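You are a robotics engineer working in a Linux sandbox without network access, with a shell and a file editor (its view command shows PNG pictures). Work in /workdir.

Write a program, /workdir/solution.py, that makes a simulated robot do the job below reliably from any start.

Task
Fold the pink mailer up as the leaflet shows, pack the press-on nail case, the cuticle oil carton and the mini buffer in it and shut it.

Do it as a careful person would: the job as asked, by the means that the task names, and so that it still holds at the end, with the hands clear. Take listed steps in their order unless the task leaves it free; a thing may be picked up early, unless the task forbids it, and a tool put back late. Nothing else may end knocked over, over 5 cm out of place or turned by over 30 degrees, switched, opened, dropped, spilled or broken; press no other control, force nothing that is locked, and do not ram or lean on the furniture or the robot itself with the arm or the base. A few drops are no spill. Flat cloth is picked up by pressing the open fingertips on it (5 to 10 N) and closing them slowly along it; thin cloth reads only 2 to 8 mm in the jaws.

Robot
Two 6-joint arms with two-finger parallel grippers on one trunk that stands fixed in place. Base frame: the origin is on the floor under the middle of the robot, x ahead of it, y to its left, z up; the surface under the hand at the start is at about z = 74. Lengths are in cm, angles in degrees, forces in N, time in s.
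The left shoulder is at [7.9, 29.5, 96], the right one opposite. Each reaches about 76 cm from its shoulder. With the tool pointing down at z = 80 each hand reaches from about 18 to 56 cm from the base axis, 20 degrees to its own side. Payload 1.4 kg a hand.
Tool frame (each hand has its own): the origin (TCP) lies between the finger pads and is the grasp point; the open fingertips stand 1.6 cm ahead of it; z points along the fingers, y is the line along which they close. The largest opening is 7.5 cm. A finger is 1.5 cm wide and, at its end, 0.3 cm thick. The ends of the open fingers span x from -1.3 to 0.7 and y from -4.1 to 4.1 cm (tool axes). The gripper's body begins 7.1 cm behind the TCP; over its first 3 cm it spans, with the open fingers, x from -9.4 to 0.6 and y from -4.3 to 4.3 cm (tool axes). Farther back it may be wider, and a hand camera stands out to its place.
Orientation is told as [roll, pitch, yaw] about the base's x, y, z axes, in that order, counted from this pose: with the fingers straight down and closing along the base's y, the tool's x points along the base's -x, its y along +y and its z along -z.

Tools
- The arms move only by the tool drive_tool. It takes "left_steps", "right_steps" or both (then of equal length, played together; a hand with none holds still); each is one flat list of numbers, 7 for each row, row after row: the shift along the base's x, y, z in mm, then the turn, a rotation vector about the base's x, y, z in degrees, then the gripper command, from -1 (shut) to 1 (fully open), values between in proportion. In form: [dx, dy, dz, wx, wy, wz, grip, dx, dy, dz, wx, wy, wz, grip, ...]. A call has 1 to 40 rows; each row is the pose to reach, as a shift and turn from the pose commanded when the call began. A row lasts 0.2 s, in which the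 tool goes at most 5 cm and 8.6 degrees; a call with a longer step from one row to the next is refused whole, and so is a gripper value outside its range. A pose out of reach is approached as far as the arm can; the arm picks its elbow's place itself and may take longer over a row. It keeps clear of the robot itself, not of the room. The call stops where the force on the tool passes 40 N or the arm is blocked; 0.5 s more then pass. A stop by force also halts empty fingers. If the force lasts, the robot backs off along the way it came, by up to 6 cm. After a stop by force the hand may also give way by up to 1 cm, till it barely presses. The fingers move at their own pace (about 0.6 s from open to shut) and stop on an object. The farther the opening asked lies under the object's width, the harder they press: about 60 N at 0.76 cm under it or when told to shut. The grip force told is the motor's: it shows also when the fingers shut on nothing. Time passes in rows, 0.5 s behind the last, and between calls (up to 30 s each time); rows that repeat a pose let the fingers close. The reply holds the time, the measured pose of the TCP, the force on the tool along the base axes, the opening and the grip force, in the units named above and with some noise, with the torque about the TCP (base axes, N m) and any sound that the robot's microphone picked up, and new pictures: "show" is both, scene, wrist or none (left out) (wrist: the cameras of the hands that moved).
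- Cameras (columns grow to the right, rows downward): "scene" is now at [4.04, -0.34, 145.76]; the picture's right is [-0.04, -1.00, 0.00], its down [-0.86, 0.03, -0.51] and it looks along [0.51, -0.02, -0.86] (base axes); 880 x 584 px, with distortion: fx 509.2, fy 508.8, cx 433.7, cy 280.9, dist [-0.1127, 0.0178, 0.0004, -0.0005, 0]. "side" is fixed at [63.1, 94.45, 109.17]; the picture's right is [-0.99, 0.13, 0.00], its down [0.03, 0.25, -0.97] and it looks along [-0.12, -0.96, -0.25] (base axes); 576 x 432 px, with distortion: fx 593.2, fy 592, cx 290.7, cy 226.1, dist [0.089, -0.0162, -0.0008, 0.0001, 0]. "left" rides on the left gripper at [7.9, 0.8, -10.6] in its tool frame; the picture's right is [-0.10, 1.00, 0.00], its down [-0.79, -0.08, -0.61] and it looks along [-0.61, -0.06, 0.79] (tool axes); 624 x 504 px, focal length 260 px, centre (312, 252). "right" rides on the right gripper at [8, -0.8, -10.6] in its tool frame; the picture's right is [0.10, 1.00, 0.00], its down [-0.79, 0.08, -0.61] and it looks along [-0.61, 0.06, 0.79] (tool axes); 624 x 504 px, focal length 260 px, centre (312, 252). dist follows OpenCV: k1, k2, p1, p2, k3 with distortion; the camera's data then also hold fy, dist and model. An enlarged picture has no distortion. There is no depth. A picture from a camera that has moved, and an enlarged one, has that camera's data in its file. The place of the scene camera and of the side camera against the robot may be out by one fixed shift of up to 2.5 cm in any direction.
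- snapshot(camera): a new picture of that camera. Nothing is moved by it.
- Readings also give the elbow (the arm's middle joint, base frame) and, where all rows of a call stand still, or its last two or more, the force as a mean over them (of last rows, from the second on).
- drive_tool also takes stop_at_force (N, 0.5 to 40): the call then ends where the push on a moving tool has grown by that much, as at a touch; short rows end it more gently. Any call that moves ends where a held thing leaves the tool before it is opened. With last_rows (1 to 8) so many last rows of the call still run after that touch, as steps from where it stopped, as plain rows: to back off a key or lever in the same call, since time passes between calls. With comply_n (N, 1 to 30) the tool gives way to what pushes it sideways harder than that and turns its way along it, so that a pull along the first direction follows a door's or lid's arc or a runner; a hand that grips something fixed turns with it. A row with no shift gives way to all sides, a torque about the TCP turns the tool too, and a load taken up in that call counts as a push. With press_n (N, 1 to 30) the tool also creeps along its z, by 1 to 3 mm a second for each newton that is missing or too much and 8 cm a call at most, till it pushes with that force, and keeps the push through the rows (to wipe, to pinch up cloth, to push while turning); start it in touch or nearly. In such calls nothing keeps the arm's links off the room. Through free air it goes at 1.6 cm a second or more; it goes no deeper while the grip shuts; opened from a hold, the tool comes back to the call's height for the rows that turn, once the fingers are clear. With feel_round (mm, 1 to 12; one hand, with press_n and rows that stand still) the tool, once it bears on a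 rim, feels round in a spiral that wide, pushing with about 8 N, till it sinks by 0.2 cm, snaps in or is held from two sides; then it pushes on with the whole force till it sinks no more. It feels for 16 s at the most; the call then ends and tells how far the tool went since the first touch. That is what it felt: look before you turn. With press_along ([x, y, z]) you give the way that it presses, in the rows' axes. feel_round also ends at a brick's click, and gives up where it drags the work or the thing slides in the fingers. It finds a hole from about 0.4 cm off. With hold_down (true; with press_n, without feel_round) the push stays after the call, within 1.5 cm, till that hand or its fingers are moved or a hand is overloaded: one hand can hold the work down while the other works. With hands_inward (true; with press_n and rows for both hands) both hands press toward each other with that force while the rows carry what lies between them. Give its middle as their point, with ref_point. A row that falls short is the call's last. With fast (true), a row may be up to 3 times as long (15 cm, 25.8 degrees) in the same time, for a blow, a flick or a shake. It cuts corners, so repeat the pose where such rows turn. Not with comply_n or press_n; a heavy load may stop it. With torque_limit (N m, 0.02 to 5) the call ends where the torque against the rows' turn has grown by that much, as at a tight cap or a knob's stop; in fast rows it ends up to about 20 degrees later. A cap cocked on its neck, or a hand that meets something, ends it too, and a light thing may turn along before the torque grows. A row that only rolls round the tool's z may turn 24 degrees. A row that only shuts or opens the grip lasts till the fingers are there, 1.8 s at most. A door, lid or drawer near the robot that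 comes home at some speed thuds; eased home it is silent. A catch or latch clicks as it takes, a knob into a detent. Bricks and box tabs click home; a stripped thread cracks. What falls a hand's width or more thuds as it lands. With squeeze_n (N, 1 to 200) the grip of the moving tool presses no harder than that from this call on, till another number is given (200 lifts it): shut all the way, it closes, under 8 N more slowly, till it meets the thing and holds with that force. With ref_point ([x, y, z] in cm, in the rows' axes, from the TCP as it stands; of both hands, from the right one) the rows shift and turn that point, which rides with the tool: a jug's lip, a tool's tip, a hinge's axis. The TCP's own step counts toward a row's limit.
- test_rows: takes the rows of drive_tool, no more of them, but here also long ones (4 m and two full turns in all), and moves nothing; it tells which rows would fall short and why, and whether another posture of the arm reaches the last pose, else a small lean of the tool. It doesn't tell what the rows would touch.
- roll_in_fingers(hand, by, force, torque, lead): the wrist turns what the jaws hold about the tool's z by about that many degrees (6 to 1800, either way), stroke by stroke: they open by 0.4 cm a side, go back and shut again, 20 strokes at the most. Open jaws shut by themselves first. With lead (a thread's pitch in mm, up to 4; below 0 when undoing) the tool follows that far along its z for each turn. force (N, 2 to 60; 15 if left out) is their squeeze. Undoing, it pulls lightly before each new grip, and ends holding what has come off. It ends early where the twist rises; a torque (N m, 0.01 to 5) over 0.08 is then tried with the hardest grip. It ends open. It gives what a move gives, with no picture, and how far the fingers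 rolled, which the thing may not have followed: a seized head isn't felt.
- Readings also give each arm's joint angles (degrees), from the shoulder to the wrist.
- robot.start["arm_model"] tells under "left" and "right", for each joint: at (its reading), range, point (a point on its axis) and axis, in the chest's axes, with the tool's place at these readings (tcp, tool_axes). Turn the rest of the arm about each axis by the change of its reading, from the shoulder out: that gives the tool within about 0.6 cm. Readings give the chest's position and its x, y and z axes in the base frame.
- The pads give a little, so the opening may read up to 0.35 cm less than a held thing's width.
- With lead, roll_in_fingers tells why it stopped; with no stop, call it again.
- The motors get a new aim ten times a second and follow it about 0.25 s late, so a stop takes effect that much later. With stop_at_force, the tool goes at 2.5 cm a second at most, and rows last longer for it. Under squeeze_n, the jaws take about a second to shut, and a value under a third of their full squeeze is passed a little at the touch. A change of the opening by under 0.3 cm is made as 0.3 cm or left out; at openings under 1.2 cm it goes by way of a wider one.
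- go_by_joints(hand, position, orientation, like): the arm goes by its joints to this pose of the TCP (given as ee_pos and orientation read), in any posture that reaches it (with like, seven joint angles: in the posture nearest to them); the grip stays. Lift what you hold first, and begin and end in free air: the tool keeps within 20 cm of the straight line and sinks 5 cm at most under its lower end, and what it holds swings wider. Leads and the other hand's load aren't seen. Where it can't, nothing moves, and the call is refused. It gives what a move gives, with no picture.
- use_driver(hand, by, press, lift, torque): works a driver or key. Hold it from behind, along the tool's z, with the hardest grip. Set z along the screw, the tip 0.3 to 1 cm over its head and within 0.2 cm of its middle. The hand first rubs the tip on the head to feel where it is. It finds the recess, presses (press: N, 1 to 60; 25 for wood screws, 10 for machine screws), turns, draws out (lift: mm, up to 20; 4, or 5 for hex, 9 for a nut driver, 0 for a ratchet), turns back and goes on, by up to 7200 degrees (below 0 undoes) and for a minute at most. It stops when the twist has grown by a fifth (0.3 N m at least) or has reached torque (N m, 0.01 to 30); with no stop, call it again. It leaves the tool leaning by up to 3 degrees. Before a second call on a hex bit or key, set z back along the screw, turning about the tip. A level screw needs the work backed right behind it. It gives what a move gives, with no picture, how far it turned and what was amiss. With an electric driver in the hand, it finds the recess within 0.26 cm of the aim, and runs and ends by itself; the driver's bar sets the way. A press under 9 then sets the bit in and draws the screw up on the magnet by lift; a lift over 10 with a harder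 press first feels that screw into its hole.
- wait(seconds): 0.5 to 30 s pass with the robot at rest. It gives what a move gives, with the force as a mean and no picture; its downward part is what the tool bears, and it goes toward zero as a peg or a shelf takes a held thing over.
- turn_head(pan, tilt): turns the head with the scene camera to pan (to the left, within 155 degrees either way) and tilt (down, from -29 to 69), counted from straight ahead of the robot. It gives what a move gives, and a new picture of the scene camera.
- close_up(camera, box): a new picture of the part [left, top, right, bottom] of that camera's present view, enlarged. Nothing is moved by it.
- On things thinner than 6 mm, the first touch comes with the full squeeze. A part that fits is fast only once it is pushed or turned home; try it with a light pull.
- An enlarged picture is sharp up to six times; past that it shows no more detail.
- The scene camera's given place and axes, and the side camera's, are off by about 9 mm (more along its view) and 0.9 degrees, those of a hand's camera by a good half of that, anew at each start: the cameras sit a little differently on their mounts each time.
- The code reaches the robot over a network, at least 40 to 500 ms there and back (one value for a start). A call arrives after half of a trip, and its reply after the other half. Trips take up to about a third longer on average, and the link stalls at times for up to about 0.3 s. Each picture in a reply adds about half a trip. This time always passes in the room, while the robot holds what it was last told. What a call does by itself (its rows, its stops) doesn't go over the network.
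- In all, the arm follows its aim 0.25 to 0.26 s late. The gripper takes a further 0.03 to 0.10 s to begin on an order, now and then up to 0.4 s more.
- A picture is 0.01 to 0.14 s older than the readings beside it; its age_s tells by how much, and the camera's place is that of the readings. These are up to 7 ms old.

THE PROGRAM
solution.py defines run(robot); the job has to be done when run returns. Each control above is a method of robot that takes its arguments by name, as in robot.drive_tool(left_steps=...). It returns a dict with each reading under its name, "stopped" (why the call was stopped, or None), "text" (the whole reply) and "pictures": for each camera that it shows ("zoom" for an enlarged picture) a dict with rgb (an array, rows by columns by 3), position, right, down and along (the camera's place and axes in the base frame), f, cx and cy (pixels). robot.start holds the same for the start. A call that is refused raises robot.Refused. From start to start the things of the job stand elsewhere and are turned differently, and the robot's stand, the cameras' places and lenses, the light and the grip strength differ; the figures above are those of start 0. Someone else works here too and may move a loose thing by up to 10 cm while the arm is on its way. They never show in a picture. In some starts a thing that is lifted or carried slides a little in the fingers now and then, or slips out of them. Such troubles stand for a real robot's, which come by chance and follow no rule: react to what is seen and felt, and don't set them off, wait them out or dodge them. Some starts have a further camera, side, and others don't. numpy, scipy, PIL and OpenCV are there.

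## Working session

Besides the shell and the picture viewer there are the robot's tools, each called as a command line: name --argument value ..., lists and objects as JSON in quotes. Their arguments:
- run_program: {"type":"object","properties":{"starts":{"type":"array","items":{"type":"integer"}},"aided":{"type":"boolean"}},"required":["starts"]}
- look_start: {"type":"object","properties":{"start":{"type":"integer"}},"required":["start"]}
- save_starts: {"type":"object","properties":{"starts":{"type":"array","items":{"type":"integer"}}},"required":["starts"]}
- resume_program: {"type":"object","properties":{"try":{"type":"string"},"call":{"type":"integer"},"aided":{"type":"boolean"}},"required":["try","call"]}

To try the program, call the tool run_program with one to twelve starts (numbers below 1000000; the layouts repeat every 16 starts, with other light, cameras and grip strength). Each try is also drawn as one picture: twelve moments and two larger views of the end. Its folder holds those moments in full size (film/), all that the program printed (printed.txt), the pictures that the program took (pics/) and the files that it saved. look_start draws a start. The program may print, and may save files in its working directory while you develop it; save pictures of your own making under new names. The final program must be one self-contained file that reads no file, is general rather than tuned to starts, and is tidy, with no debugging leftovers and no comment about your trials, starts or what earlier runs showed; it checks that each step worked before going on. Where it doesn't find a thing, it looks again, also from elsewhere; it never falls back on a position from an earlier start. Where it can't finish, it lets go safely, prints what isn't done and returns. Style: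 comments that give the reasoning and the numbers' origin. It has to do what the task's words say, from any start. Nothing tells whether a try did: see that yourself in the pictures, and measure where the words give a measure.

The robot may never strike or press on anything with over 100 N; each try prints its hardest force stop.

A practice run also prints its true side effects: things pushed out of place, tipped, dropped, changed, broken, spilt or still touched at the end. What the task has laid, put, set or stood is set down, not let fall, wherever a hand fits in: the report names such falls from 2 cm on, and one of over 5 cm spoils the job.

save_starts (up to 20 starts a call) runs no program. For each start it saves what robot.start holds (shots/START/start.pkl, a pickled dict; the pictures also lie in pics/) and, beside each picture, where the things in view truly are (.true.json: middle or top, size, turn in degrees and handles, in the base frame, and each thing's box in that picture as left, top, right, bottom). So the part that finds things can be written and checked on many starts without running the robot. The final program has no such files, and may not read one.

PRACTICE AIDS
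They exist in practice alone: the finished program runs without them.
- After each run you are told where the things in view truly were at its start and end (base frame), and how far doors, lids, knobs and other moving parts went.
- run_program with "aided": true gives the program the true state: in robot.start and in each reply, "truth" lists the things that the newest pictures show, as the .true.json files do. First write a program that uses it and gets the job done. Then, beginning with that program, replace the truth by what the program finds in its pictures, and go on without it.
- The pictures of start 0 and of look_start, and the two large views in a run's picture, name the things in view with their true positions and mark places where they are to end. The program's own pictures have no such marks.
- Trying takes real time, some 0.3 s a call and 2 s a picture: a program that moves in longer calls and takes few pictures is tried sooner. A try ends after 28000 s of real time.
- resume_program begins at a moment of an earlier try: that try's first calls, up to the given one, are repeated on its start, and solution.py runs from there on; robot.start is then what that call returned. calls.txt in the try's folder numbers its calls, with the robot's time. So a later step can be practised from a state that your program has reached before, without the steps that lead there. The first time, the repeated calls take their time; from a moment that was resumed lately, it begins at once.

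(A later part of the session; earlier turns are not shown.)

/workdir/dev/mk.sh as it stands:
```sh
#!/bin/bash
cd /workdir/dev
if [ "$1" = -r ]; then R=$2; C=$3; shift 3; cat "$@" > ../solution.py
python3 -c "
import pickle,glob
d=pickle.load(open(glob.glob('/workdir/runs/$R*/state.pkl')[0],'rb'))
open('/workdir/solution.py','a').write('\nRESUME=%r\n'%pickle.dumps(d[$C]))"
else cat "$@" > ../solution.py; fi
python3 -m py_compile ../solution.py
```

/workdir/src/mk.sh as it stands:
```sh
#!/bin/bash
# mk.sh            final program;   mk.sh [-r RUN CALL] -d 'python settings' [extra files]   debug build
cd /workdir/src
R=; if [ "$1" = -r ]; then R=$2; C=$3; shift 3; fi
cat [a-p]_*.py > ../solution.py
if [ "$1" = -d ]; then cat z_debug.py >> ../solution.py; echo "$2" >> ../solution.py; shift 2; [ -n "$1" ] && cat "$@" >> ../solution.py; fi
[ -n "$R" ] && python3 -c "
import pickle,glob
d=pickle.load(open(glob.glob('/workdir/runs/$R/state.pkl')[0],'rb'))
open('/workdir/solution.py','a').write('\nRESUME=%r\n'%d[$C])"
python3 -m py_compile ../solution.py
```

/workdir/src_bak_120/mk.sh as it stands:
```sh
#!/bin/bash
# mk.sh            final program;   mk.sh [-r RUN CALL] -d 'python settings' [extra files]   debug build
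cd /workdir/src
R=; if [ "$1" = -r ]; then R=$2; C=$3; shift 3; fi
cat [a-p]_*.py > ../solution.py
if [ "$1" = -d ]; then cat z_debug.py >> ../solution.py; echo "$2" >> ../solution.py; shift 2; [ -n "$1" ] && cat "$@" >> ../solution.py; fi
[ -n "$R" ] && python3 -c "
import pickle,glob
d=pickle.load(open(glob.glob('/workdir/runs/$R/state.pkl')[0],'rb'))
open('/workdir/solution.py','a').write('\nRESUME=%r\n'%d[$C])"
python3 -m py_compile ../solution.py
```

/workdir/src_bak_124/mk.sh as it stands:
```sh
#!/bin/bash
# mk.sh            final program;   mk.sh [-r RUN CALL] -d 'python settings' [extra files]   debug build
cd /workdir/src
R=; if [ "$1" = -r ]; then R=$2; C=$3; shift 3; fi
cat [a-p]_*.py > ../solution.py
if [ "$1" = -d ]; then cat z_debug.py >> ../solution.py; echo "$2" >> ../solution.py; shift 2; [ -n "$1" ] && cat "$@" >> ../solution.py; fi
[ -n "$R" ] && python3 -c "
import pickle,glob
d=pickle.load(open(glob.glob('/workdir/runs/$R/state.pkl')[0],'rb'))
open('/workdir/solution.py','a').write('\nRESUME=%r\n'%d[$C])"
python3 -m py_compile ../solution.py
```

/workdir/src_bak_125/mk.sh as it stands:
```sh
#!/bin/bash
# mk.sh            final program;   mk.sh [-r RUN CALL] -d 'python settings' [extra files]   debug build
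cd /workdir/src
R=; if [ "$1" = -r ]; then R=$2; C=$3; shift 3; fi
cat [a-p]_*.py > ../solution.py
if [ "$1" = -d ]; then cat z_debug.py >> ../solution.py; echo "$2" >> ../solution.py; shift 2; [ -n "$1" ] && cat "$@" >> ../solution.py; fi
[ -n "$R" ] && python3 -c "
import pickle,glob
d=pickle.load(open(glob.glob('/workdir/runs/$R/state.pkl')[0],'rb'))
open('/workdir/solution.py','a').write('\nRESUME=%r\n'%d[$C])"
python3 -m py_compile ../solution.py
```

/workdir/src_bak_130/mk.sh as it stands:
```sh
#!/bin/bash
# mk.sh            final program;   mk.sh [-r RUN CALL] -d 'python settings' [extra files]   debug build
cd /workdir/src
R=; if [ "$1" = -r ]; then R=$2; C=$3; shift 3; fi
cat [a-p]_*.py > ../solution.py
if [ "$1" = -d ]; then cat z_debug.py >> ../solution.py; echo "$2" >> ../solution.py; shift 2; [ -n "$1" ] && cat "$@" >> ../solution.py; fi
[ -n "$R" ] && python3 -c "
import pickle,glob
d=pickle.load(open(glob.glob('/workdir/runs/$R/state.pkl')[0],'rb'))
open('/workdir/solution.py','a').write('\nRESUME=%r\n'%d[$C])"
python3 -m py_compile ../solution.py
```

```bash
cd /workdir/src; for s in 33 34 44 45; do echo "= $s"; ./lg 130_start$s | awk '/== .*raise the back/{on=1} /== .*raise the front/{on=0} on' | grep "follow\|stock back\|PLAN" | cut -c1-150; done; sed -n '330,340p' h_ways.py; ./tt2 130_start45 142 153
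```

```text
= 33
148 PLAN z_fold 2.0 r| l
160-169 follow back 97/67 lid -80/-21 wingR 80/79 [7.8 17.3 24] {back=67 lid=-21 wingR=79 y=-14.2 yaw=-173}
178 stock back~23/27 lid~0/-9 bearR~0/0 bearL~0/0 {back=27 lid=-9 wingR=91 yaw=-169}
190 stock back~20/27 lid~0/-9 {wingR=84 x=32.5 y=-17.8 yaw=-140}
202 stock back~19/26 lid~0/-9 {wingR=88 x=35.4 y=-14.6 yaw=-168}
202 PLAN z_fold 2.0 r| l
214-223 follow back 139/136 lid -115/-114 wingR 80/79 [-1.2 6.8 7.6] {back=136 lid=-114 wingR=79}
232 stock back~60/60 lid~-62/-61 bearR~0/-1 bearL~0/-1 {back=60 lid=-61 wingR=91}
= 34
117 PLAN z_fold 2.0 r| l
129-139 follow back 92/48 lid -76/2 wingR 80/80 [5.3 17 13.4] {back=48 lid=2 wingR=80 x=38.6 yaw=-133}
148 stock back~25/19 lid~-8/-0 bearR~0/0 bearL~0/0 {back=19 lid=-0 wingR=89 x=39.3 yaw=-130}
148 PLAN z_fold 1.9 r| l
158-166 follow back 140/142 lid -116/-121 wingR 80/82 [-1 5.8 10.5] {back=142 lid=-121 bearR=-14 wingR=82 bearL=-14}
175 stock back~67/65 lid~-62/-59 bearR~-9/-3 bearL~0/-3 {back=65 lid=-59 bearR=-3 wingR=89 bearL=-3}
= 44
144 PLAN z_fold 2.0 r| l
156-164 follow back 110/102 lid -91/-93 wingR 80/83 [-2.7 9 -0.5] {back=102 lid=-93 wingR=83 y=-12.3}
173 stock back~45/44 lid~-43/-43 bearR~0/0 bearL~0/0 {back=44 lid=-43 wingR=90}
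185 PLAN z_fold 0.7 r| l
195-202 follow back 139/138 lid -115/-114 wingR 80/81 [-0.4 5 8.4] {back=138 lid=-114 bearR=-6 wingR=81 bearL=-6}
211 stock back~69/66 lid~-64/-62 bearR~0/-1 bearL~0/-1 {back=66 lid=-62 bearR=-1 wingR=86 bearL=-1}
= 45
128 PLAN z_fold 0.5 r| l
140-152 follow back 108/48 lid -89/2 wingR 80/79 [9.2 15.1 13.9] {back=48 lid=2 wingR=79 x=38.4 yaw=-118}
161 stock back~34/21 lid~-18/-1 bearR~0/0 bearL~0/0 {back=21 lid=-1 wingR=87 x=39.3 yaw=-113}
172 stock back~31/21 lid~-14/1 {yaw=-110}
172 PLAN z_fold 2.0 r| l
183-192 follow back 93/63 lid -71/-23 wingR 80/81 [7.2 17.2 13.2] {back=63 lid=-23 wingR=81}
201 stock back~34/28 lid~-16/-8 bearR~0/0 bearL~0/0 {back=28 lid=-8 wingR=87 y=-8.3}
213 PLAN z_fold 2.0 r| l
224-231 follow back 140/142 lid -116/-120 wingR 80/81 [-1 9.5 8.6] {back=142 lid=-120 bearR=-14 wingR=81 bearL=-14}
240 stock back~68/65 lid~-60/-57 bearR~0/-1 bearL~0/-1 {back=65 lid=-57 bearR=-1 wingR=87 bearL=-1}
        p, R = pinch(mailer, 'wingR', turn, spot)
        yield Step(p - 5.5 * R[..., 2], R, 3.5, ZERO, mailer)
        yield Step(p, R, 3.5, ZERO, mailer)
        rest, first = mailer.angle['back'], mailer.angle['back'] + mailer.angle['lid']
        for back in np.linspace(rest, bend, 8):
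            slope = np.interp(back, (rest, bend), (first, lid))
            state = mailer.but(back=back, lid=slope - back, wingR=np.interp(back, (rest, rest + 30), (mailer.angle['wingR'], wing)))
            force = (crease_torque(19, back, rest) + crease_torque(17.5, max(back - slope, 0))) / 6.3
            yield Step(*pinch(state, 'wingR', turn, spot), 0, force * state.across('back')[1], state)
    return Way(steps, in_plane((1, 0), SLANTS), [(9.9, 15)], ('lid', 'table'), 'wingR', abs(wing - 92) / 60 + abs(lid - 40) / 60)

142 r [8.7 14.9 4] [0.2 -0.4 0.2] [-1 0 -0] p[0 -4 7] F[-6 10 -8] o0.22
143 r [8.7 14.6 5.2] [0.3 -0.6 0] [-2 0 -0] p[1 -5 8] F[-5 12 -8] o0.22
144 r [8.9 13.6 6.2] [0.1 -0.5 0] [-1 0 0] p[1 -8 8] F[-3 14 -8] o0.22
145 r [9.5 12.4 6.8] [-0.6 -0.2 0.2] [-0 1 2] p[1 -10 8] F[-2 13 -7] o0.22
146 r [10 10.7 7.4] [-1 0.3 0.2] [1 2 2] p[1 -12 7] F[1 14 -6] o0.22
147 r [10.2 8.4 7.8] [-1.2 0.8 0.4] [2 2 2] p[-2 -14 2] F[4 14 -1] o0.22
148 r [10.1 7.5 8.1] [-1.1 -0.7 0.1] [-2 2 2] p[-4 -13 -5] F[6 16 5] o0.22
149 r [10 7.1 8.3] [-1 -1.1 -0.3] [-3 2 2] p[-6 -14 -6] F[7 16 7] o0.22
150 r [9.9 6.6 8.3] [-0.9 -1 -0.4] [-4 2 1] p[-7 -16 -8] F[9 17 10] o0.22
151 r [10 6.8 7.7] [-1 -1.7 -0] [-5 2 2] p[-9 -12 -19] F[9 15 14] o0.22
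153 r [8.9 11.4 6.8] [-0.1 0.5 0.5] [2 -0 1] F[4 -7 -3] o0.22
```

```bash
cd /workdir/src; ./mk.sh -d 'TRIES=6; MAX_TIME=6000'
```

```text
(no output)
```

run_program --starts '[56,57,59,62,49,52,53,48,51,58,60,63]' --aided true

```text
start 56: the program ran to its end; ended at 1517 s after 649 calls; force stops 0; side effects: none; picture: runs/134_start56/film.png
truly, at the start (base frame, cm): pink mailer middle [29.9, -25.0, 74.1], turned -107.0 degrees; press-on nail case middle [55.8, 0.0, 75.2], turned 148.0 degrees; pink mailer inside top [30.3, -25.1, 74.3], turned -107.0 degrees; cuticle oil carton middle [59.6, 6.1, 75.2], turned 148.0 degrees; mini buffer middle [62.6, 10.8, 75.2], turned 148.0 degrees; pink mailer back wall middle [38.6, -27.7, 74.1], turned to -0.0 degrees (shut 90.0, open 0.0); pink mailer left outer wall middle [33.7, -12.6, 74.1], turned to -0.0 degrees (shut 90.0, open 0.0); pink mailer front wall middle [21.3, -22.4, 74.1], turned to 0.0 degrees (shut 90.0, open 0.0); pink mailer left back ear middle [42.0, -16.0, 74.1], turned to 0.0 degrees (shut 90.0, open 0.0); pink mailer left wall top middle [34.7, -9.2, 74.1], turned to 0.0 degrees (shut 90.0, open 0.0); pink mailer left front ear middle [24.9, -10.8, 74.1], turned to -0.0 degrees (shut 90.0, open 0.0); pink mailer right outer wall middle [26.2, -37.5, 74.1], turned to -0.0 degrees (shut 90.0, open 0.0); pink mailer lid middle [47.1, -30.2, 74.1], turned to -0.0 degrees (shut 90.0, open 0.0); pink mailer right back ear middle [34.9, -39.2, 74.1], turned to 0.0 degrees (shut 90.0, open 0.0); pink mailer left inner wall middle [35.7, -6.0, 74.1], turned to 0.0 degrees (shut 90.0, open 0.0); pink mailer left lid wing middle [50.4, -19.7, 74.1], turned to 0.0 degrees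 (shut 90.0, open 0.0)
truly, at the end (base frame, cm): pink mailer middle [35.7, -2.5, 74.1], turned -149.0 degrees; press-on nail case middle [53.3, -0.4, 75.2], turned 148.0 degrees; pink mailer inside top [35.9, -2.8, 74.3], turned -149.0 degrees; cuticle oil carton middle [32.6, -1.2, 75.1], turned 33.0 degrees; mini buffer middle [62.6, 10.8, 75.2], turned 148.0 degrees; mailer leaflet middle [50.1, -57.5, 87.3], turned -140.0 degrees
truly, parts that move: pink mailer back wall turns from 90 (shut) to 0 (open) degrees: -0 at the start, -0 to 136.3 on the way, 91.2 at the end; pink mailer left outer wall turns from 90 (shut) to 0 (open) degrees: -0 at the start, -0 to 90.6 on the way, 89.6 at the end; pink mailer front wall turns from 90 (shut) to 0 (open) degrees: 0 at the start, 0 to 158.4 on the way, 89.2 at the end; pink mailer left back ear turns from 90 (shut) to 0 (open) degrees: 0 at the start, -2.9 to 172 on the way, 89.5 at the end; pink mailer left wall top turns from 90 (shut) to 0 (open) degrees: 0 at the start, 0 to 96.3 on the way, 81.4 at the end; pink mailer left front ear turns from 90 (shut) to 0 (open) degrees: -0 at the start, -62.3 to 172 on the way, 89.5 at the end; pink mailer right outer wall turns from 90 (shut) to 0 (open) degrees: -0 at the start, -0 to 90.4 on the way, 89.6 at the end; pink mailer lid turns from 90 (shut) to 0 (open) degrees: -0 at the start, -112.8 to 91.2 on the way, 91.1 at the end
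The mailer is folded, packed and shut.

start 57: the program ran to its end; ended at 1297 s after 626 calls; force stops 0; side effects: none; picture: runs/134_start57/film.png
truly, at the start (base frame, cm): pink mailer middle [48.3, -21.2, 74.1], turned -88.0 degrees; press-on nail case middle [44.1, 24.9, 75.2], turned 4.0 degrees; pink mailer inside top [48.7, -21.2, 74.3], turned -88.0 degrees; cuticle oil carton middle [44.6, 17.7, 75.2], turned 4.0 degrees; mini buffer middle [45.0, 12.1, 75.2], turned 4.0 degrees; pink mailer front wall middle [39.2, -21.5, 74.1], turned to 0.0 degrees (shut 90.0, open 0.0); pink mailer left front ear middle [39.0, -9.4, 74.1], turned to -0.0 degrees (shut 90.0, open 0.0); pink mailer right front ear middle [39.7, -33.6, 74.1], turned to -0.0 degrees (shut 90.0, open 0.0); pink mailer left outer wall middle [47.9, -8.2, 74.1], turned to -0.0 degrees (shut 90.0, open 0.0); pink mailer left wall top middle [47.7, -4.8, 74.1], turned to 0.0 degrees (shut 90.0, open 0.0); cream order tray middle [44.5, 18.9, 74.6], turned 4.0 degrees; pink mailer right outer wall middle [48.6, -34.2, 74.1], turned to -0.0 degrees (shut 90.0, open 0.0); pink mailer left inner wall middle [47.6, -1.3, 74.1], turned to 0.0 degrees (shut 90.0, open 0.0); pink mailer back wall middle [57.3, -21.0, 74.1], turned to -0.0 degrees (shut 90.0, open 0.0); pink mailer left back ear middle [56.8, -8.9, 74.1], turned to 0.0 degrees (shut 90.0, open 0.0); pink mailer right wall top middle [48.8, -37.7, 74.1], turned to 0.0 degrees (shut 90.0, open 0.0)
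truly, at the end (base frame, cm): pink mailer middle [41.7, -9.5, 74.1], turned -162.0 degrees; press-on nail case middle [44.7, -11.1, 75.1], turned -162.0 degrees; pink mailer inside top [41.8, -9.8, 74.3], turned -162.0 degrees; cuticle oil carton middle [42.6, -6.3, 75.1], turned -163.0 degrees; mini buffer middle [36.7, -11.4, 75.1], turned -72.0 degrees
truly, parts that move: pink mailer front wall turns from 90 (shut) to 0 (open) degrees: 0 at the start, 0 to 151.6 on the way, 89.2 at the end; pink mailer left front ear turns from 90 (shut) to 0 (open) degrees: -0 at the start, -40.9 to 170 on the way, 89.5 at the end; pink mailer right front ear turns from 90 (shut) to 0 (open) degrees: -0 at the start, -46.2 to 172 on the way, 89.5 at the end; pink mailer left outer wall turns from 90 (shut) to 0 (open) degrees: -0 at the start, -3 to 90.5 on the way, 89.6 at the end; pink mailer left wall top turns from 90 (shut) to 0 (open) degrees: 0 at the start, -2.2 to 92.7 on the way, 80.9 at the end; pink mailer right outer wall turns from 90 (shut) to 0 (open) degrees: -0 at the start, -0 to 90.4 on the way, 89.6 at the end; pink mailer left inner wall turns from 90 (shut) to 0 (open) degrees: 0 at the start, -1.9 to 106 on the way, 98.4 at the end; pink mailer back wall turns from 90 (shut) to 0 (open) degrees: -0 at the start, -0 to 137 on the way, 91.2 at the end
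The mailer is folded, packed and shut.

start 59: the program ran to its end; ended at 1798 s after 785 calls; force stops 0; side effects: parcel tray was pushed out of place; picture: runs/134_start59/film.png
truly, at the start (base frame, cm): pink mailer middle [28.8, -9.6, 74.1], turned -161.0 degrees; press-on nail case middle [64.1, 13.7, 75.2], turned -20.0 degrees; pink mailer inside top [28.9, -10.0, 74.3], turned -161.0 degrees; cuticle oil carton middle [61.6, 6.9, 75.2], turned -20.0 degrees; mini buffer middle [59.6, 1.7, 75.2], turned -20.0 degrees; pink mailer back wall middle [31.7, -18.2, 74.1], turned to -0.0 degrees (shut 90.0, open 0.0); pink mailer left front ear middle [37.4, 2.7, 74.1], turned to -0.0 degrees (shut 90.0, open 0.0); pink mailer front wall middle [25.9, -1.1, 74.1], turned to 0.0 degrees (shut 90.0, open 0.0); pink mailer left outer wall middle [41.1, -5.5, 74.1], turned to -0.0 degrees (shut 90.0, open 0.0); pink mailer left back ear middle [43.1, -14.2, 74.1], turned to 0.0 degrees (shut 90.0, open 0.0); pink mailer right back ear middle [20.1, -21.9, 74.1], turned to 0.0 degrees (shut 90.0, open 0.0); pink mailer right outer wall middle [16.5, -13.8, 74.1], turned to -0.0 degrees (shut 90.0, open 0.0); pink mailer lid middle [34.5, -26.6, 74.1], turned to -0.0 degrees (shut 90.0, open 0.0); pink mailer left wall top middle [44.4, -4.4, 74.1], turned to 0.0 degrees (shut 90.0, open 0.0); pink mailer left lid wing middle [45.0, -23.2, 74.1], turned to 0.0 degrees (shut 90.0, open 0.0); pink mailer right wall top middle [13.2, -14.9, 74.1], turned to 0.0 degrees (shut 90.0, open 0.0)
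truly, at the end (base frame, cm): pink mailer middle [42.7, -3.9, 74.1], turned -169.0 degrees; press-on nail case middle [45.7, -5.4, 75.1], turned -169.0 degrees; pink mailer inside top [42.7, -4.3, 74.3], turned -169.0 degrees; cuticle oil carton middle [43.6, -0.6, 75.1], turned -170.0 degrees; mini buffer middle [37.3, -5.5, 75.1], turned -80.0 degrees; mailer leaflet middle [49.0, -50.2, 87.3], turned -150.0 degrees
truly, parts that move: pink mailer back wall turns from 90 (shut) to 0 (open) degrees: -0 at the start, -0 to 134.8 on the way, 91.2 at the end; pink mailer left front ear turns from 90 (shut) to 0 (open) degrees: -0 at the start, -76.4 to 172 on the way, 89.5 at the end; pink mailer front wall turns from 90 (shut) to 0 (open) degrees: 0 at the start, 0 to 160.7 on the way, 89.2 at the end; pink mailer left outer wall turns from 90 (shut) to 0 (open) degrees: -0 at the start, -0.4 to 91.1 on the way, 89.6 at the end; pink mailer left back ear turns from 90 (shut) to 0 (open) degrees: 0 at the start, -1.2 to 172 on the way, 90 at the end; pink mailer right back ear turns from 90 (shut) to 0 (open) degrees: 0 at the start, -1.2 to 172 on the way, 89.5 at the end; pink mailer right outer wall turns from 90 (shut) to 0 (open) degrees: -0 at the start, -0 to 90.4 on the way, 89.6 at the end; pink mailer lid turns from 90 (shut) to 0 (open) degrees: -0 at the start, -120.3 to 91.1 on the way, 91.1 at the end
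The mailer is folded, packed and shut.

start 62: the program ran to its end; ended at 1532 s after 703 calls; force stops 0; side effects: none; picture: runs/134_start62/film.png
truly, at the start (base frame, cm): pink mailer middle [32.5, -18.2, 74.1], turned -97.0 degrees; press-on nail case middle [40.0, 22.6, 75.2], turned -21.0 degrees; pink mailer inside top [32.9, -18.3, 74.3], turned -97.0 degrees; cuticle oil carton middle [37.4, 15.8, 75.2], turned -21.0 degrees; mini buffer middle [35.4, 10.6, 75.2], turned -21.0 degrees; pink mailer back wall middle [41.5, -19.3, 74.1], turned to -0.0 degrees (shut 90.0, open 0.0); pink mailer front wall middle [23.6, -17.2, 74.1], turned to 0.0 degrees (shut 90.0, open 0.0); pink mailer right outer wall middle [31.0, -31.1, 74.1], turned to -0.0 degrees (shut 90.0, open 0.0); pink mailer right back ear middle [39.9, -31.3, 74.1], turned to 0.0 degrees (shut 90.0, open 0.0); pink mailer left outer wall middle [34.1, -5.3, 74.1], turned to -0.0 degrees (shut 90.0, open 0.0); pink mailer left back ear middle [42.8, -7.3, 74.1], turned to 0.0 degrees (shut 90.0, open 0.0); pink mailer right front ear middle [22.2, -29.2, 74.1], turned to -0.0 degrees (shut 90.0, open 0.0); pink mailer lid middle [50.3, -20.4, 74.1], turned to -0.0 degrees (shut 90.0, open 0.0); pink mailer right wall top middle [30.5, -34.6, 74.1], turned to 0.0 degrees (shut 90.0, open 0.0); pink mailer left inner wall middle [34.9, 1.5, 74.1], turned to 0.0 degrees (shut 90.0, open 0.0); pink mailer left front ear middle [25.1, -5.1, 74.1], turned to -0.0 degrees (shut 90.0, open 0.0)
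truly, at the end (base frame, cm): pink mailer middle [38.9, -9.3, 74.1], turned -160.0 degrees; press-on nail case middle [43.2, -10.5, 75.1], turned -154.0 degrees; pink mailer inside top [39.0, -9.6, 74.3], turned -160.0 degrees; cuticle oil carton middle [40.3, -5.7, 75.1], turned -156.0 degrees; mini buffer middle [33.2, -11.9, 75.1], turned -72.0 degrees
truly, parts that move: pink mailer back wall turns from 90 (shut) to 0 (open) degrees: -0 at the start, -0 to 135.7 on the way, 91.2 at the end; pink mailer front wall turns from 90 (shut) to 0 (open) degrees: 0 at the start, 0 to 151.9 on the way, 89.2 at the end; pink mailer right outer wall turns from 90 (shut) to 0 (open) degrees: -0 at the start, -0.1 to 90.5 on the way, 89.6 at the end; pink mailer right back ear turns from 90 (shut) to 0 (open) degrees: 0 at the start, -2.2 to 172 on the way, 89.5 at the end; pink mailer left outer wall turns from 90 (shut) to 0 (open) degrees: -0 at the start, -0 to 90.6 on the way, 89.6 at the end; pink mailer left back ear turns from 90 (shut) to 0 (open) degrees: 0 at the start, -2.2 to 172 on the way, 90 at the end; pink mailer right front ear turns from 90 (shut) to 0 (open) degrees: -0 at the start, -47.5 to 172 on the way, 89.5 at the end; pink mailer lid turns from 90 (shut) to 0 (open) degrees: -0 at the start, -119.4 to 91.1 on the way, 91.1 at the end
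The mailer is folded, packed and shut.

start 49: the program ran to its end; ended at 1592 s after 691 calls; force stops 0; side effects: none; picture: runs/134_start49/film.png
truly, at the start (base frame, cm): pink mailer middle [33.2, -19.2, 74.1], turned -158.0 degrees; press-on nail case middle [62.8, 12.4, 75.2], turned -75.0 degrees; pink mailer inside top [33.4, -19.6, 74.3], turned -158.0 degrees; cuticle oil carton middle [55.8, 10.6, 75.2], turned -75.0 degrees; mini buffer middle [50.4, 9.2, 75.2], turned -75.0 degrees; pink mailer front wall middle [29.9, -10.9, 74.1], turned to 0.0 degrees (shut 90.0, open 0.0); pink mailer left outer wall middle [45.3, -14.5, 74.1], turned to -0.0 degrees (shut 90.0, open 0.0); pink mailer back wall middle [36.6, -27.7, 74.1], turned to -0.0 degrees (shut 90.0, open 0.0); pink mailer left front ear middle [41.2, -6.5, 74.1], turned to -0.0 degrees (shut 90.0, open 0.0); pink mailer left wall top middle [48.6, -13.2, 74.1], turned to 0.0 degrees (shut 90.0, open 0.0); pink mailer left back ear middle [47.8, -23.1, 74.1], turned to 0.0 degrees (shut 90.0, open 0.0); pink mailer right outer wall middle [21.1, -24.0, 74.1], turned to -0.0 degrees (shut 90.0, open 0.0); pink mailer right front ear middle [18.7, -15.4, 74.1], turned to -0.0 degrees (shut 90.0, open 0.0); pink mailer left inner wall middle [51.7, -11.9, 74.1], turned to 0.0 degrees (shut 90.0, open 0.0); pink mailer right back ear middle [25.3, -32.0, 74.1], turned to 0.0 degrees (shut 90.0, open 0.0); pink mailer right wall top middle [17.9, -25.3, 74.1], turned to 0.0 degrees (shut 90.0, open 0.0)
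truly, at the end (base frame, cm): pink mailer middle [37.1, -2.6, 74.1], turned -148.0 degrees; press-on nail case middle [40.6, -3.2, 75.1], turned -148.0 degrees; pink mailer inside top [37.3, -2.9, 74.3], turned -148.0 degrees; cuticle oil carton middle [37.0, 0.8, 75.1], turned -149.0 degrees; mini buffer middle [32.5, -5.7, 75.1], turned -60.0 degrees; mailer leaflet middle [60.5, -50.1, 87.3], turned -128.0 degrees
truly, parts that move: pink mailer front wall turns from 90 (shut) to 0 (open) degrees: 0 at the start, 0 to 151.7 on the way, 89.2 at the end; pink mailer left outer wall turns from 90 (shut) to 0 (open) degrees: -0 at the start, -0 to 91.5 on the way, 89.6 at the end; pink mailer back wall turns from 90 (shut) to 0 (open) degrees: -0 at the start, -0 to 135.1 on the way, 91.2 at the end; pink mailer left front ear turns from 90 (shut) to 0 (open) degrees: -0 at the start, -46.9 to 172 on the way, 89.5 at the end; pink mailer left wall top turns from 90 (shut) to 0 (open) degrees: 0 at the start, 0 to 91.8 on the way, 86 at the end; pink mailer left back ear turns from 90 (shut) to 0 (open) degrees: 0 at the start, -1.4 to 172 on the way, 89.5 at the end; pink mailer right outer wall turns from 90 (shut) to 0 (open) degrees: -0 at the start, -0 to 90.4 on the way, 89.6 at the end; pink mailer right front ear turns from 90 (shut) to 0 (open) degrees: -0 at the start, -40.4 to 171.9 on the way, 89.5 at the end
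The mailer is folded, packed and shut.

start 52: the program ran to its end; ended at 1556 s after 689 calls; force stops 0; side effects: none; picture: runs/134_start52/film.png
truly, at the start (base frame, cm): pink mailer middle [38.7, -20.9, 74.1], turned -82.0 degrees; press-on nail case middle [40.8, 8.5, 75.2], turned 139.0 degrees; pink mailer inside top [39.1, -20.9, 74.3], turned -82.0 degrees; cuticle oil carton middle [45.6, 14.0, 75.2], turned 139.0 degrees; mini buffer middle [49.2, 18.2, 75.2], turned 139.0 degrees; pink mailer front wall middle [29.7, -22.2, 74.1], turned to 0.0 degrees (shut 90.0, open 0.0); pink mailer left inner wall middle [36.0, -1.2, 74.1], turned to 0.0 degrees (shut 90.0, open 0.0); pink mailer left front ear middle [28.2, -10.1, 74.1], turned to -0.0 degrees (shut 90.0, open 0.0); cream order tray middle [44.8, 13.1, 74.6], turned 139.0 degrees; pink mailer left outer wall middle [36.9, -8.1, 74.1], turned to -0.0 degrees (shut 90.0, open 0.0); pink mailer right front ear middle [31.5, -34.2, 74.1], turned to -0.0 degrees (shut 90.0, open 0.0); pink mailer back wall middle [47.6, -19.7, 74.1], turned to -0.0 degrees (shut 90.0, open 0.0); pink mailer right outer wall middle [40.4, -33.8, 74.1], turned to -0.0 degrees (shut 90.0, open 0.0); pink mailer left wall top middle [36.4, -4.6, 74.1], turned to 0.0 degrees (shut 90.0, open 0.0); pink mailer left back ear middle [45.8, -7.7, 74.1], turned to 0.0 degrees (shut 90.0, open 0.0); pink mailer right wall top middle [40.9, -37.3, 74.1], turned to 0.0 degrees (shut 90.0, open 0.0)
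truly, at the end (base frame, cm): pink mailer middle [42.5, -8.5, 74.1], turned -162.0 degrees; press-on nail case middle [46.5, -9.2, 75.1], turned 17.0 degrees; pink mailer inside top [42.6, -8.9, 74.3], turned -162.0 degrees; cuticle oil carton middle [44.3, -5.7, 75.1], turned -165.0 degrees; mini buffer middle [37.4, -11.0, 75.1], turned 106.0 degrees
truly, parts that move: pink mailer front wall turns from 90 (shut) to 0 (open) degrees: 0 at the start, 0 to 151.1 on the way, 89.3 at the end; pink mailer left inner wall turns from 90 (shut) to 0 (open) degrees: 0 at the start, -2.8 to 109.4 on the way, 97.4 at the end; pink mailer left front ear turns from 90 (shut) to 0 (open) degrees: -0 at the start, -41.4 to 172 on the way, 89.5 at the end; pink mailer left outer wall turns from 90 (shut) to 0 (open) degrees: -0 at the start, -3.7 to 91.7 on the way, 89.6 at the end; pink mailer right front ear turns from 90 (shut) to 0 (open) degrees: -0 at the start, -43.7 to 172 on the way, 89.5 at the end; pink mailer back wall turns from 90 (shut) to 0 (open) degrees: -0 at the start, -0 to 137 on the way, 91.1 at the end; pink mailer right outer wall turns from 90 (shut) to 0 (open) degrees: -0 at the start, -0 to 90.4 on the way, 89.6 at the end; pink mailer left wall top turns from 90 (shut) to 0 (open) degrees: 0 at the start, -3 to 98.3 on the way, 81.9 at the end
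The mailer is folded, packed and shut.

start 53: the program ran to its end; ended at 1532 s after 699 calls; force stops 0; side effects: none; picture: runs/134_start53/film.png
truly, at the start (base frame, cm): pink mailer middle [30.6, -13.9, 74.1], turned -106.0 degrees; press-on nail case middle [59.9, 16.3, 75.2], turned -45.0 degrees; pink mailer inside top [30.9, -14.0, 74.3], turned -106.0 degrees; cuticle oil carton middle [54.8, 11.3, 75.2], turned -45.0 degrees; mini buffer middle [50.8, 7.3, 75.2], turned -45.0 degrees; pink mailer back wall middle [39.3, -16.4, 74.1], turned to -0.0 degrees (shut 90.0, open 0.0); pink mailer right back ear middle [35.8, -28.0, 74.1], turned to 0.0 degrees (shut 90.0, open 0.0); pink mailer lid middle [47.8, -18.9, 74.1], turned to -0.0 degrees (shut 90.0, open 0.0); pink mailer left back ear middle [42.5, -4.7, 74.1], turned to 0.0 degrees (shut 90.0, open 0.0); pink mailer right outer wall middle [27.0, -26.4, 74.1], turned to -0.0 degrees (shut 90.0, open 0.0); pink mailer front wall middle [21.9, -11.4, 74.1], turned to 0.0 degrees (shut 90.0, open 0.0); pink mailer left outer wall middle [34.2, -1.4, 74.1], turned to -0.0 degrees (shut 90.0, open 0.0); pink mailer right lid wing middle [44.8, -29.5, 74.1], turned to 0.0 degrees (shut 90.0, open 0.0); pink mailer right wall top middle [26.0, -29.7, 74.1], turned to 0.0 degrees (shut 90.0, open 0.0); pink mailer left lid wing middle [50.9, -8.3, 74.1], turned to 0.0 degrees (shut 90.0, open 0.0); pink mailer left wall top middle [35.1, 2.0, 74.1], turned to 0.0 degrees (shut 90.0, open 0.0)
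truly, at the end (base frame, cm): pink mailer middle [36.1, 0.3, 74.1], turned -130.0 degrees; press-on nail case middle [40.0, 1.1, 75.1], turned -126.0 degrees; pink mailer inside top [36.4, 0.1, 74.3], turned -130.0 degrees; cuticle oil carton middle [35.0, 3.3, 75.1], turned -129.0 degrees; mini buffer middle [33.1, -3.9, 75.1], turned -39.0 degrees; mailer leaflet middle [47.8, -51.9, 87.3], turned -141.0 degrees
truly, parts that move: pink mailer back wall turns from 90 (shut) to 0 (open) degrees: -0 at the start, -0 to 147.4 on the way, 91.2 at the end; pink mailer right back ear turns from 90 (shut) to 0 (open) degrees: 0 at the start, -28 to 171.9 on the way, 89.5 at the end; pink mailer lid turns from 90 (shut) to 0 (open) degrees: -0 at the start, -127.6 to 91.1 on the way, 91.1 at the end; pink mailer left back ear turns from 90 (shut) to 0 (open) degrees: 0 at the start, -28 to 171 on the way, 89.5 at the end; pink mailer right outer wall turns from 90 (shut) to 0 (open) degrees: -0 at the start, -0.1 to 90.4 on the way, 89.6 at the end; pink mailer front wall turns from 90 (shut) to 0 (open) degrees: 0 at the start, 0 to 156.3 on the way, 89.2 at the end; pink mailer left outer wall turns from 90 (shut) to 0 (open) degrees: -0 at the start, -0 to 91.6 on the way, 89.6 at the end; pink mailer right lid wing turns from 90 (shut) to 0 (open) degrees: 0 at the start, 0 to 170 on the way, 89.1 at the end
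The mailer is folded, packed and shut.

start 48: the program ran to its end; ended at 1724 s after 795 calls; force stops 0; side effects: parcel tray was pushed out of place; picture: runs/134_start48/film.png
truly, at the start (base frame, cm): pink mailer middle [41.5, -4.1, 74.1], turned -126.0 degrees; press-on nail case middle [64.2, 26.6, 75.2], turned 96.0 degrees; pink mailer inside top [41.8, -4.4, 74.3], turned -126.0 degrees; cuticle oil carton middle [71.4, 27.3, 75.2], turned 96.0 degrees; mini buffer middle [77.0, 27.8, 75.2], turned 96.0 degrees; pink mailer right front ear middle [27.2, -8.8, 74.1], turned to -0.0 degrees (shut 90.0, open 0.0); pink mailer front wall middle [34.1, 1.1, 74.1], turned to 0.0 degrees (shut 90.0, open 0.0); pink mailer right outer wall middle [33.9, -14.7, 74.1], turned to -0.0 degrees (shut 90.0, open 0.0); pink mailer right wall top middle [31.9, -17.5, 74.1], turned to 0.0 degrees (shut 90.0, open 0.0); pink mailer right inner wall middle [29.9, -20.3, 74.1], turned to 0.0 degrees (shut 90.0, open 0.0); pink mailer left front ear middle [41.3, 10.9, 74.1], turned to -0.0 degrees (shut 90.0, open 0.0); pink mailer right back ear middle [41.6, -19.2, 74.1], turned to 0.0 degrees (shut 90.0, open 0.0); pink mailer back wall middle [48.8, -9.4, 74.1], turned to -0.0 degrees (shut 90.0, open 0.0); pink mailer left outer wall middle [49.1, 6.4, 74.1], turned to -0.0 degrees (shut 90.0, open 0.0); pink mailer left wall top middle [51.1, 9.3, 74.1], turned to 0.0 degrees (shut 90.0, open 0.0); pink mailer left inner wall middle [53.1, 12.0, 74.1], turned to 0.0 degrees (shut 90.0, open 0.0)
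truly, at the end (base frame, cm): pink mailer middle [37.1, -8.1, 74.1], turned -89.0 degrees; press-on nail case middle [39.7, -5.5, 75.1], turned 93.0 degrees; pink mailer inside top [37.5, -8.1, 74.3], turned -89.0 degrees; cuticle oil carton middle [34.5, -7.1, 75.1], turned -89.0 degrees; mini buffer middle [58.8, 18.7, 75.2], turned 93.0 degrees; mailer leaflet middle [62.3, -40.1, 87.3], turned -132.0 degrees; pink mailer right lid wing middle [47.6, -16.7, 85.0], turned to 86.0 degrees (shut 90.0, open 0.0); pink mailer right wall top middle [37.3, -17.6, 80.5], turned to 80.6 degrees (shut 90.0, open 0.0); pink mailer right outer wall middle [37.3, -17.9, 77.3], turned to 89.6 degrees (shut 90.0, open 0.0); pink mailer right inner wall middle [37.3, -17.2, 77.5], turned to 98.7 degrees (shut 90.0, open 0.0); pink mailer right front ear middle [34.0, -17.6, 77.2], turned to 89.5 degrees (shut 90.0, open 0.0); pink mailer right back ear middle [40.6, -17.5, 77.2], turned to 89.5 degrees (shut 90.0, open 0.0)
truly, parts that move: pink mailer right front ear turns from 90 (shut) to 0 (open) degrees: -0 at the start, -43.1 to 172 on the way, 89.5 at the end; pink mailer front wall turns from 90 (shut) to 0 (open) degrees: 0 at the start, 0 to 150.8 on the way, 89.8 at the end; pink mailer right outer wall turns from 90 (shut) to 0 (open) degrees: -0 at the start, -0 to 90.4 on the way, 89.6 at the end; pink mailer right wall top turns from 90 (shut) to 0 (open) degrees: 0 at the start, 0 to 98.8 on the way, 80.6 at the end; pink mailer right inner wall turns from 90 (shut) to 0 (open) degrees: 0 at the start, 0 to 109.4 on the way, 98.7 at the end; pink mailer left front ear turns from 90 (shut) to 0 (open) degrees: -0 at the start, -39.5 to 171.7 on the way, 89.5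 at the end; pink mailer right back ear turns from 90 (shut) to 0 (open) degrees: 0 at the start, -19.2 to 172 on the way, 89.5 at the end; pink mailer back wall turns from 90 (shut) to 0 (open) degrees: -0 at the start, -0 to 143.8 on the way, 89.2 at the end
Not done: pack the mini buffer, put the tray back, set the wings square, shut the lid, bend the tuck flap.

start 51: the program ran to its end; ended at 1561 s after 677 calls; force stops 0; side effects: none; picture: runs/134_start51/film.png
truly, at the start (base frame, cm): pink mailer middle [39.0, -27.4, 74.1], turned -127.0 degrees; press-on nail case middle [49.9, 13.0, 75.2], turned -179.0 degrees; pink mailer inside top [39.3, -27.7, 74.3], turned -127.0 degrees; cuticle oil carton middle [49.8, 20.2, 75.2], turned -179.0 degrees; mini buffer middle [49.8, 25.8, 75.2], turned -179.0 degrees; pink mailer front wall middle [31.8, -22.0, 74.1], turned to 0.0 degrees (shut 90.0, open 0.0); pink mailer left front ear middle [39.2, -12.4, 74.1], turned to -0.0 degrees (shut 90.0, open 0.0); pink mailer left outer wall middle [46.8, -17.1, 74.1], turned to -0.0 degrees (shut 90.0, open 0.0); pink mailer right front ear middle [24.5, -31.7, 74.1], turned to -0.0 degrees (shut 90.0, open 0.0); pink mailer left wall top middle [49.0, -14.3, 74.1], turned to 0.0 degrees (shut 90.0, open 0.0); pink mailer left inner wall middle [51.0, -11.6, 74.1], turned to 0.0 degrees (shut 90.0, open 0.0); pink mailer right outer wall middle [31.1, -37.8, 74.1], turned to -0.0 degrees (shut 90.0, open 0.0); pink mailer back wall middle [46.2, -32.9, 74.1], turned to -0.0 degrees (shut 90.0, open 0.0); pink mailer left back ear middle [53.4, -23.2, 74.1], turned to 0.0 degrees (shut 90.0, open 0.0); pink mailer right wall top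 middle [29.0, -40.5, 74.1], turned to 0.0 degrees (shut 90.0, open 0.0); pink mailer right inner wall middle [26.9, -43.3, 74.1], turned to 0.0 degrees (shut 90.0, open 0.0)
truly, at the end (base frame, cm): pink mailer middle [39.5, -6.6, 74.1], turned -158.0 degrees; press-on nail case middle [41.8, -8.0, 75.1], turned 22.0 degrees; pink mailer inside top [39.6, -6.9, 74.3], turned -158.0 degrees; cuticle oil carton middle [40.0, -3.4, 75.1], turned 21.0 degrees; mini buffer middle [34.8, -9.5, 75.1], turned 112.0 degrees
truly, parts that move: pink mailer front wall turns from 90 (shut) to 0 (open) degrees: 0 at the start, 0 to 154.8 on the way, 89.2 at the end; pink mailer left front ear turns from 90 (shut) to 0 (open) degrees: -0 at the start, -52.3 to 167.4 on the way, 89.5 at the end; pink mailer left outer wall turns from 90 (shut) to 0 (open) degrees: -0 at the start, -0 to 90.5 on the way, 89.6 at the end; pink mailer right front ear turns from 90 (shut) to 0 (open) degrees: -0 at the start, -58.1 to 172 on the way, 89.5 at the end; pink mailer left wall top turns from 90 (shut) to 0 (open) degrees: 0 at the start, 0 to 99 on the way, 83.3 at the end; pink mailer left inner wall turns from 90 (shut) to 0 (open) degrees: 0 at the start, 0 to 109.7 on the way, 96 at the end; pink mailer right outer wall turns from 90 (shut) to 0 (open) degrees: -0 at the start, -0 to 90.4 on the way, 89.6 at the end; pink mailer back wall turns from 90 (shut) to 0 (open) degrees: -0 at the start, -0 to 143.6 on the way, 91.2 at the end
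The mailer is folded, packed and shut.

start 58: the program ran to its end; ended at 1735 s after 743 calls; force stops 0; side effects: none; picture: runs/134_start58/film.png
truly, at the start (base frame, cm): pink mailer middle [25.9, -19.2, 74.1], turned -151.0 degrees; press-on nail case middle [57.7, 4.3, 75.2], turned -153.0 degrees; pink mailer inside top [26.1, -19.5, 74.3], turned -151.0 degrees; cuticle oil carton middle [54.5, 10.7, 75.2], turned -153.0 degrees; mini buffer middle [52.0, 15.7, 75.2], turned -153.0 degrees; pink mailer back wall middle [30.3, -27.1, 74.1], turned to -0.0 degrees (shut 90.0, open 0.0); pink mailer front wall middle [21.5, -11.3, 74.1], turned to 0.0 degrees (shut 90.0, open 0.0); pink mailer left outer wall middle [37.2, -12.8, 74.1], turned to -0.0 degrees (shut 90.0, open 0.0); pink mailer left back ear middle [40.8, -21.0, 74.1], turned to 0.0 degrees (shut 90.0, open 0.0); pink mailer left front ear middle [32.1, -5.5, 74.1], turned to -0.0 degrees (shut 90.0, open 0.0); pink mailer left wall top middle [40.3, -11.1, 74.1], turned to 0.0 degrees (shut 90.0, open 0.0); pink mailer right outer wall middle [14.5, -25.5, 74.1], turned to -0.0 degrees (shut 90.0, open 0.0); pink mailer right back ear middle [19.7, -32.9, 74.1], turned to 0.0 degrees (shut 90.0, open 0.0); pink mailer right front ear middle [10.9, -17.3, 74.1], turned to -0.0 degrees (shut 90.0, open 0.0); pink mailer left inner wall middle [43.2, -9.4, 74.1], turned to 0.0 degrees (shut 90.0, open 0.0); pink mailer lid middle [34.7, -34.8, 74.1], turned to -0.0 degrees (shut 90.0, open 0.0)
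truly, at the end (base frame, cm): pink mailer middle [38.8, -2.6, 74.1], turned -151.0 degrees; press-on nail case middle [42.5, -3.6, 75.1], turned 29.0 degrees; pink mailer inside top [39.0, -2.9, 74.3], turned -151.0 degrees; cuticle oil carton middle [39.1, 0.7, 75.1], turned 28.0 degrees; mini buffer middle [34.5, -5.9, 75.1], turned 119.0 degrees; mailer leaflet middle [49.9, -54.9, 87.3], turned -139.0 degrees
truly, parts that move: pink mailer back wall turns from 90 (shut) to 0 (open) degrees: -0 at the start, -0 to 136 on the way, 91.2 at the end; pink mailer front wall turns from 90 (shut) to 0 (open) degrees: 0 at the start, 0 to 160.7 on the way, 89.2 at the end; pink mailer left outer wall turns from 90 (shut) to 0 (open) degrees: -0 at the start, -2.2 to 90.5 on the way, 89.6 at the end; pink mailer left back ear turns from 90 (shut) to 0 (open) degrees: 0 at the start, -2.5 to 172 on the way, 90 at the end; pink mailer left front ear turns from 90 (shut) to 0 (open) degrees: -0 at the start, -76.2 to 172 on the way, 89.5 at the end; pink mailer left wall top turns from 90 (shut) to 0 (open) degrees: 0 at the start, -1 to 86.5 on the way, 82.5 at the end; pink mailer right outer wall turns from 90 (shut) to 0 (open) degrees: -0 at the start, -0 to 90.4 on the way, 89.6 at the end; pink mailer right back ear turns from 90 (shut) to 0 (open) degrees: 0 at the start, -2.5 to 172 on the way, 89.5 at the end
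The mailer is folded, packed and shut.

start 60: the program ran to its end; ended at 1711 s after 745 calls; force stops 0; side effects: none; picture: runs/134_start60/film.png
truly, at the start (base frame, cm): pink mailer middle [37.9, -7.5, 74.1], turned -111.0 degrees; press-on nail case middle [72.3, 16.5, 75.2], turned -54.0 degrees; pink mailer inside top [38.2, -7.6, 74.3], turned -111.0 degrees; cuticle oil carton middle [66.5, 12.3, 75.2], turned -54.0 degrees; mini buffer middle [61.9, 9.1, 75.2], turned -54.0 degrees; pink mailer left front ear middle [33.9, 7.1, 74.1], turned to -0.0 degrees (shut 90.0, open 0.0); pink mailer front wall middle [29.5, -4.2, 74.1], turned to 0.0 degrees (shut 90.0, open 0.0); pink mailer right front ear middle [25.2, -15.5, 74.1], turned to -0.0 degrees (shut 90.0, open 0.0); pink mailer left wall top middle [43.8, 7.9, 74.1], turned to 0.0 degrees (shut 90.0, open 0.0); pink mailer left inner wall middle [45.1, 11.1, 74.1], turned to 0.0 degrees (shut 90.0, open 0.0); pink mailer left outer wall middle [42.6, 4.7, 74.1], turned to -0.0 degrees (shut 90.0, open 0.0); pink mailer right outer wall middle [33.2, -19.6, 74.1], turned to -0.0 degrees (shut 90.0, open 0.0); pink mailer right wall top middle [31.9, -22.8, 74.1], turned to 0.0 degrees (shut 90.0, open 0.0); pink mailer right inner wall middle [30.7, -26.0, 74.1], turned to 0.0 degrees (shut 90.0, open 0.0); pink mailer back wall middle [46.3, -10.7, 74.1], turned to -0.0 degrees (shut 90.0, open 0.0); pink mailer right back ear middle [41.8, -22.0, 74.1], turned to 0.0 degrees (shut 90.0, open 0.0)
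truly, at the end (base frame, cm): pink mailer middle [60.1, 63.1, 9.0], turned -100.0 degrees; press-on nail case middle [72.3, 16.5, 75.2], turned -54.0 degrees; pink mailer inside top [59.7, 63.1, 9.0], turned -100.0 degrees; cuticle oil carton middle [66.5, 12.4, 75.2], turned -56.0 degrees; mini buffer middle [62.9, 12.8, 75.2], turned -67.0 degrees; mailer leaflet middle [60.0, -47.0, 87.3], turned -130.0 degrees
truly, parts that move: pink mailer left front ear turns from 90 (shut) to 0 (open) degrees: -0 at the start, -39 to 172 on the way, 86.5 at the end; pink mailer front wall turns from 90 (shut) to 0 (open) degrees: 0 at the start, 0 to 151.1 on the way, 84.3 at the end; pink mailer right front ear turns from 90 (shut) to 0 (open) degrees: -0 at the start, -44.9 to 172 on the way, 74.9 at the end; pink mailer left wall top turns from 90 (shut) to 0 (open) degrees: 0 at the start, -15.4 to 96.5 on the way, 1 at the end; pink mailer left inner wall turns from 90 (shut) to 0 (open) degrees: 0 at the start, 0 to 131.7 on the way, 112.3 at the end; pink mailer left outer wall turns from 90 (shut) to 0 (open) degrees: -0 at the start, -0 to 91.3 on the way, 65.2 at the end; pink mailer right outer wall turns from 90 (shut) to 0 (open) degrees: -0 at the start, -0 to 9.4 on the way, 5 at the end; pink mailer right wall top turns from 90 (shut) to 0 (open) degrees: 0 at the start, -0.1 to 2.5 on the way, 2.5 at the end
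Not done: roll the side walls in, pack the press-on nail case, pack the cuticle oil carton, pack the mini buffer, put the tray back, set the wings square, shut the lid, bend the tuck flap.

start 63: the program ran to its end; ended at 1540 s after 712 calls; force stops 0; side effects: none; picture: runs/134_start63/film.png
truly, at the start (base frame, cm): pink mailer middle [35.7, -16.5, 74.1], turned -160.0 degrees; press-on nail case middle [58.7, 7.8, 75.2], turned -130.0 degrees; pink mailer inside top [35.8, -16.9, 74.3], turned -160.0 degrees; cuticle oil carton middle [53.2, 12.4, 75.2], turned -130.0 degrees; mini buffer middle [48.9, 16.0, 75.2], turned -130.0 degrees; pink mailer front wall middle [32.6, -8.0, 74.1], turned to 0.0 degrees (shut 90.0, open 0.0); pink mailer right front ear middle [21.2, -12.3, 74.1], turned to -0.0 degrees (shut 90.0, open 0.0); pink mailer right outer wall middle [23.5, -21.0, 74.1], turned to -0.0 degrees (shut 90.0, open 0.0); pink mailer right wall top middle [20.2, -22.2, 74.1], turned to 0.0 degrees (shut 90.0, open 0.0); pink mailer back wall middle [38.8, -25.0, 74.1], turned to -0.0 degrees (shut 90.0, open 0.0); pink mailer left front ear middle [44.0, -3.9, 74.1], turned to -0.0 degrees (shut 90.0, open 0.0); pink mailer right back ear middle [27.4, -29.0, 74.1], turned to 0.0 degrees (shut 90.0, open 0.0); pink mailer left outer wall middle [47.9, -12.0, 74.1], turned to -0.0 degrees (shut 90.0, open 0.0); pink mailer right inner wall middle [17.0, -23.4, 74.1], turned to 0.0 degrees (shut 90.0, open 0.0); pink mailer left wall top middle [51.2, -10.8, 74.1], turned to 0.0 degrees (shut 90.0, open 0.0); pink mailer left back ear middle [50.1, -20.7, 74.1], turned to 0.0 degrees (shut 90.0, open 0.0)
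truly, at the end (base frame, cm): pink mailer middle [35.3, -2.3, 74.1], turned -151.0 degrees; press-on nail case middle [39.4, -2.9, 75.1], turned 31.0 degrees; pink mailer inside top [35.5, -2.6, 74.3], turned -151.0 degrees; cuticle oil carton middle [35.3, 1.2, 75.1], turned 28.0 degrees; mini buffer middle [30.5, -5.0, 75.1], turned 119.0 degrees; mailer leaflet middle [49.5, -56.9, 87.3], turned -140.0 degrees
truly, parts that move: pink mailer front wall turns from 90 (shut) to 0 (open) degrees: 0 at the start, 0 to 152.8 on the way, 89.2 at the end; pink mailer right front ear turns from 90 (shut) to 0 (open) degrees: -0 at the start, -51 to 172 on the way, 89.5 at the end; pink mailer right outer wall turns from 90 (shut) to 0 (open) degrees: -0 at the start, -0 to 90.4 on the way, 89.6 at the end; pink mailer right wall top turns from 90 (shut) to 0 (open) degrees: 0 at the start, 0 to 98.3 on the way, 80.9 at the end; pink mailer back wall turns from 90 (shut) to 0 (open) degrees: -0 at the start, -0 to 138.2 on the way, 91.2 at the end; pink mailer left front ear turns from 90 (shut) to 0 (open) degrees: -0 at the start, -45.5 to 167.8 on the way, 89.5 at the end; pink mailer right back ear turns from 90 (shut) to 0 (open) degrees: 0 at the start, -6.1 to 172 on the way, 89.5 at the end; pink mailer left outer wall turns from 90 (shut) to 0 (open) degrees: -0 at the start, -3.2 to 90.4 on the way, 89.6 at the end
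The mailer is folded, packed and shut.
```

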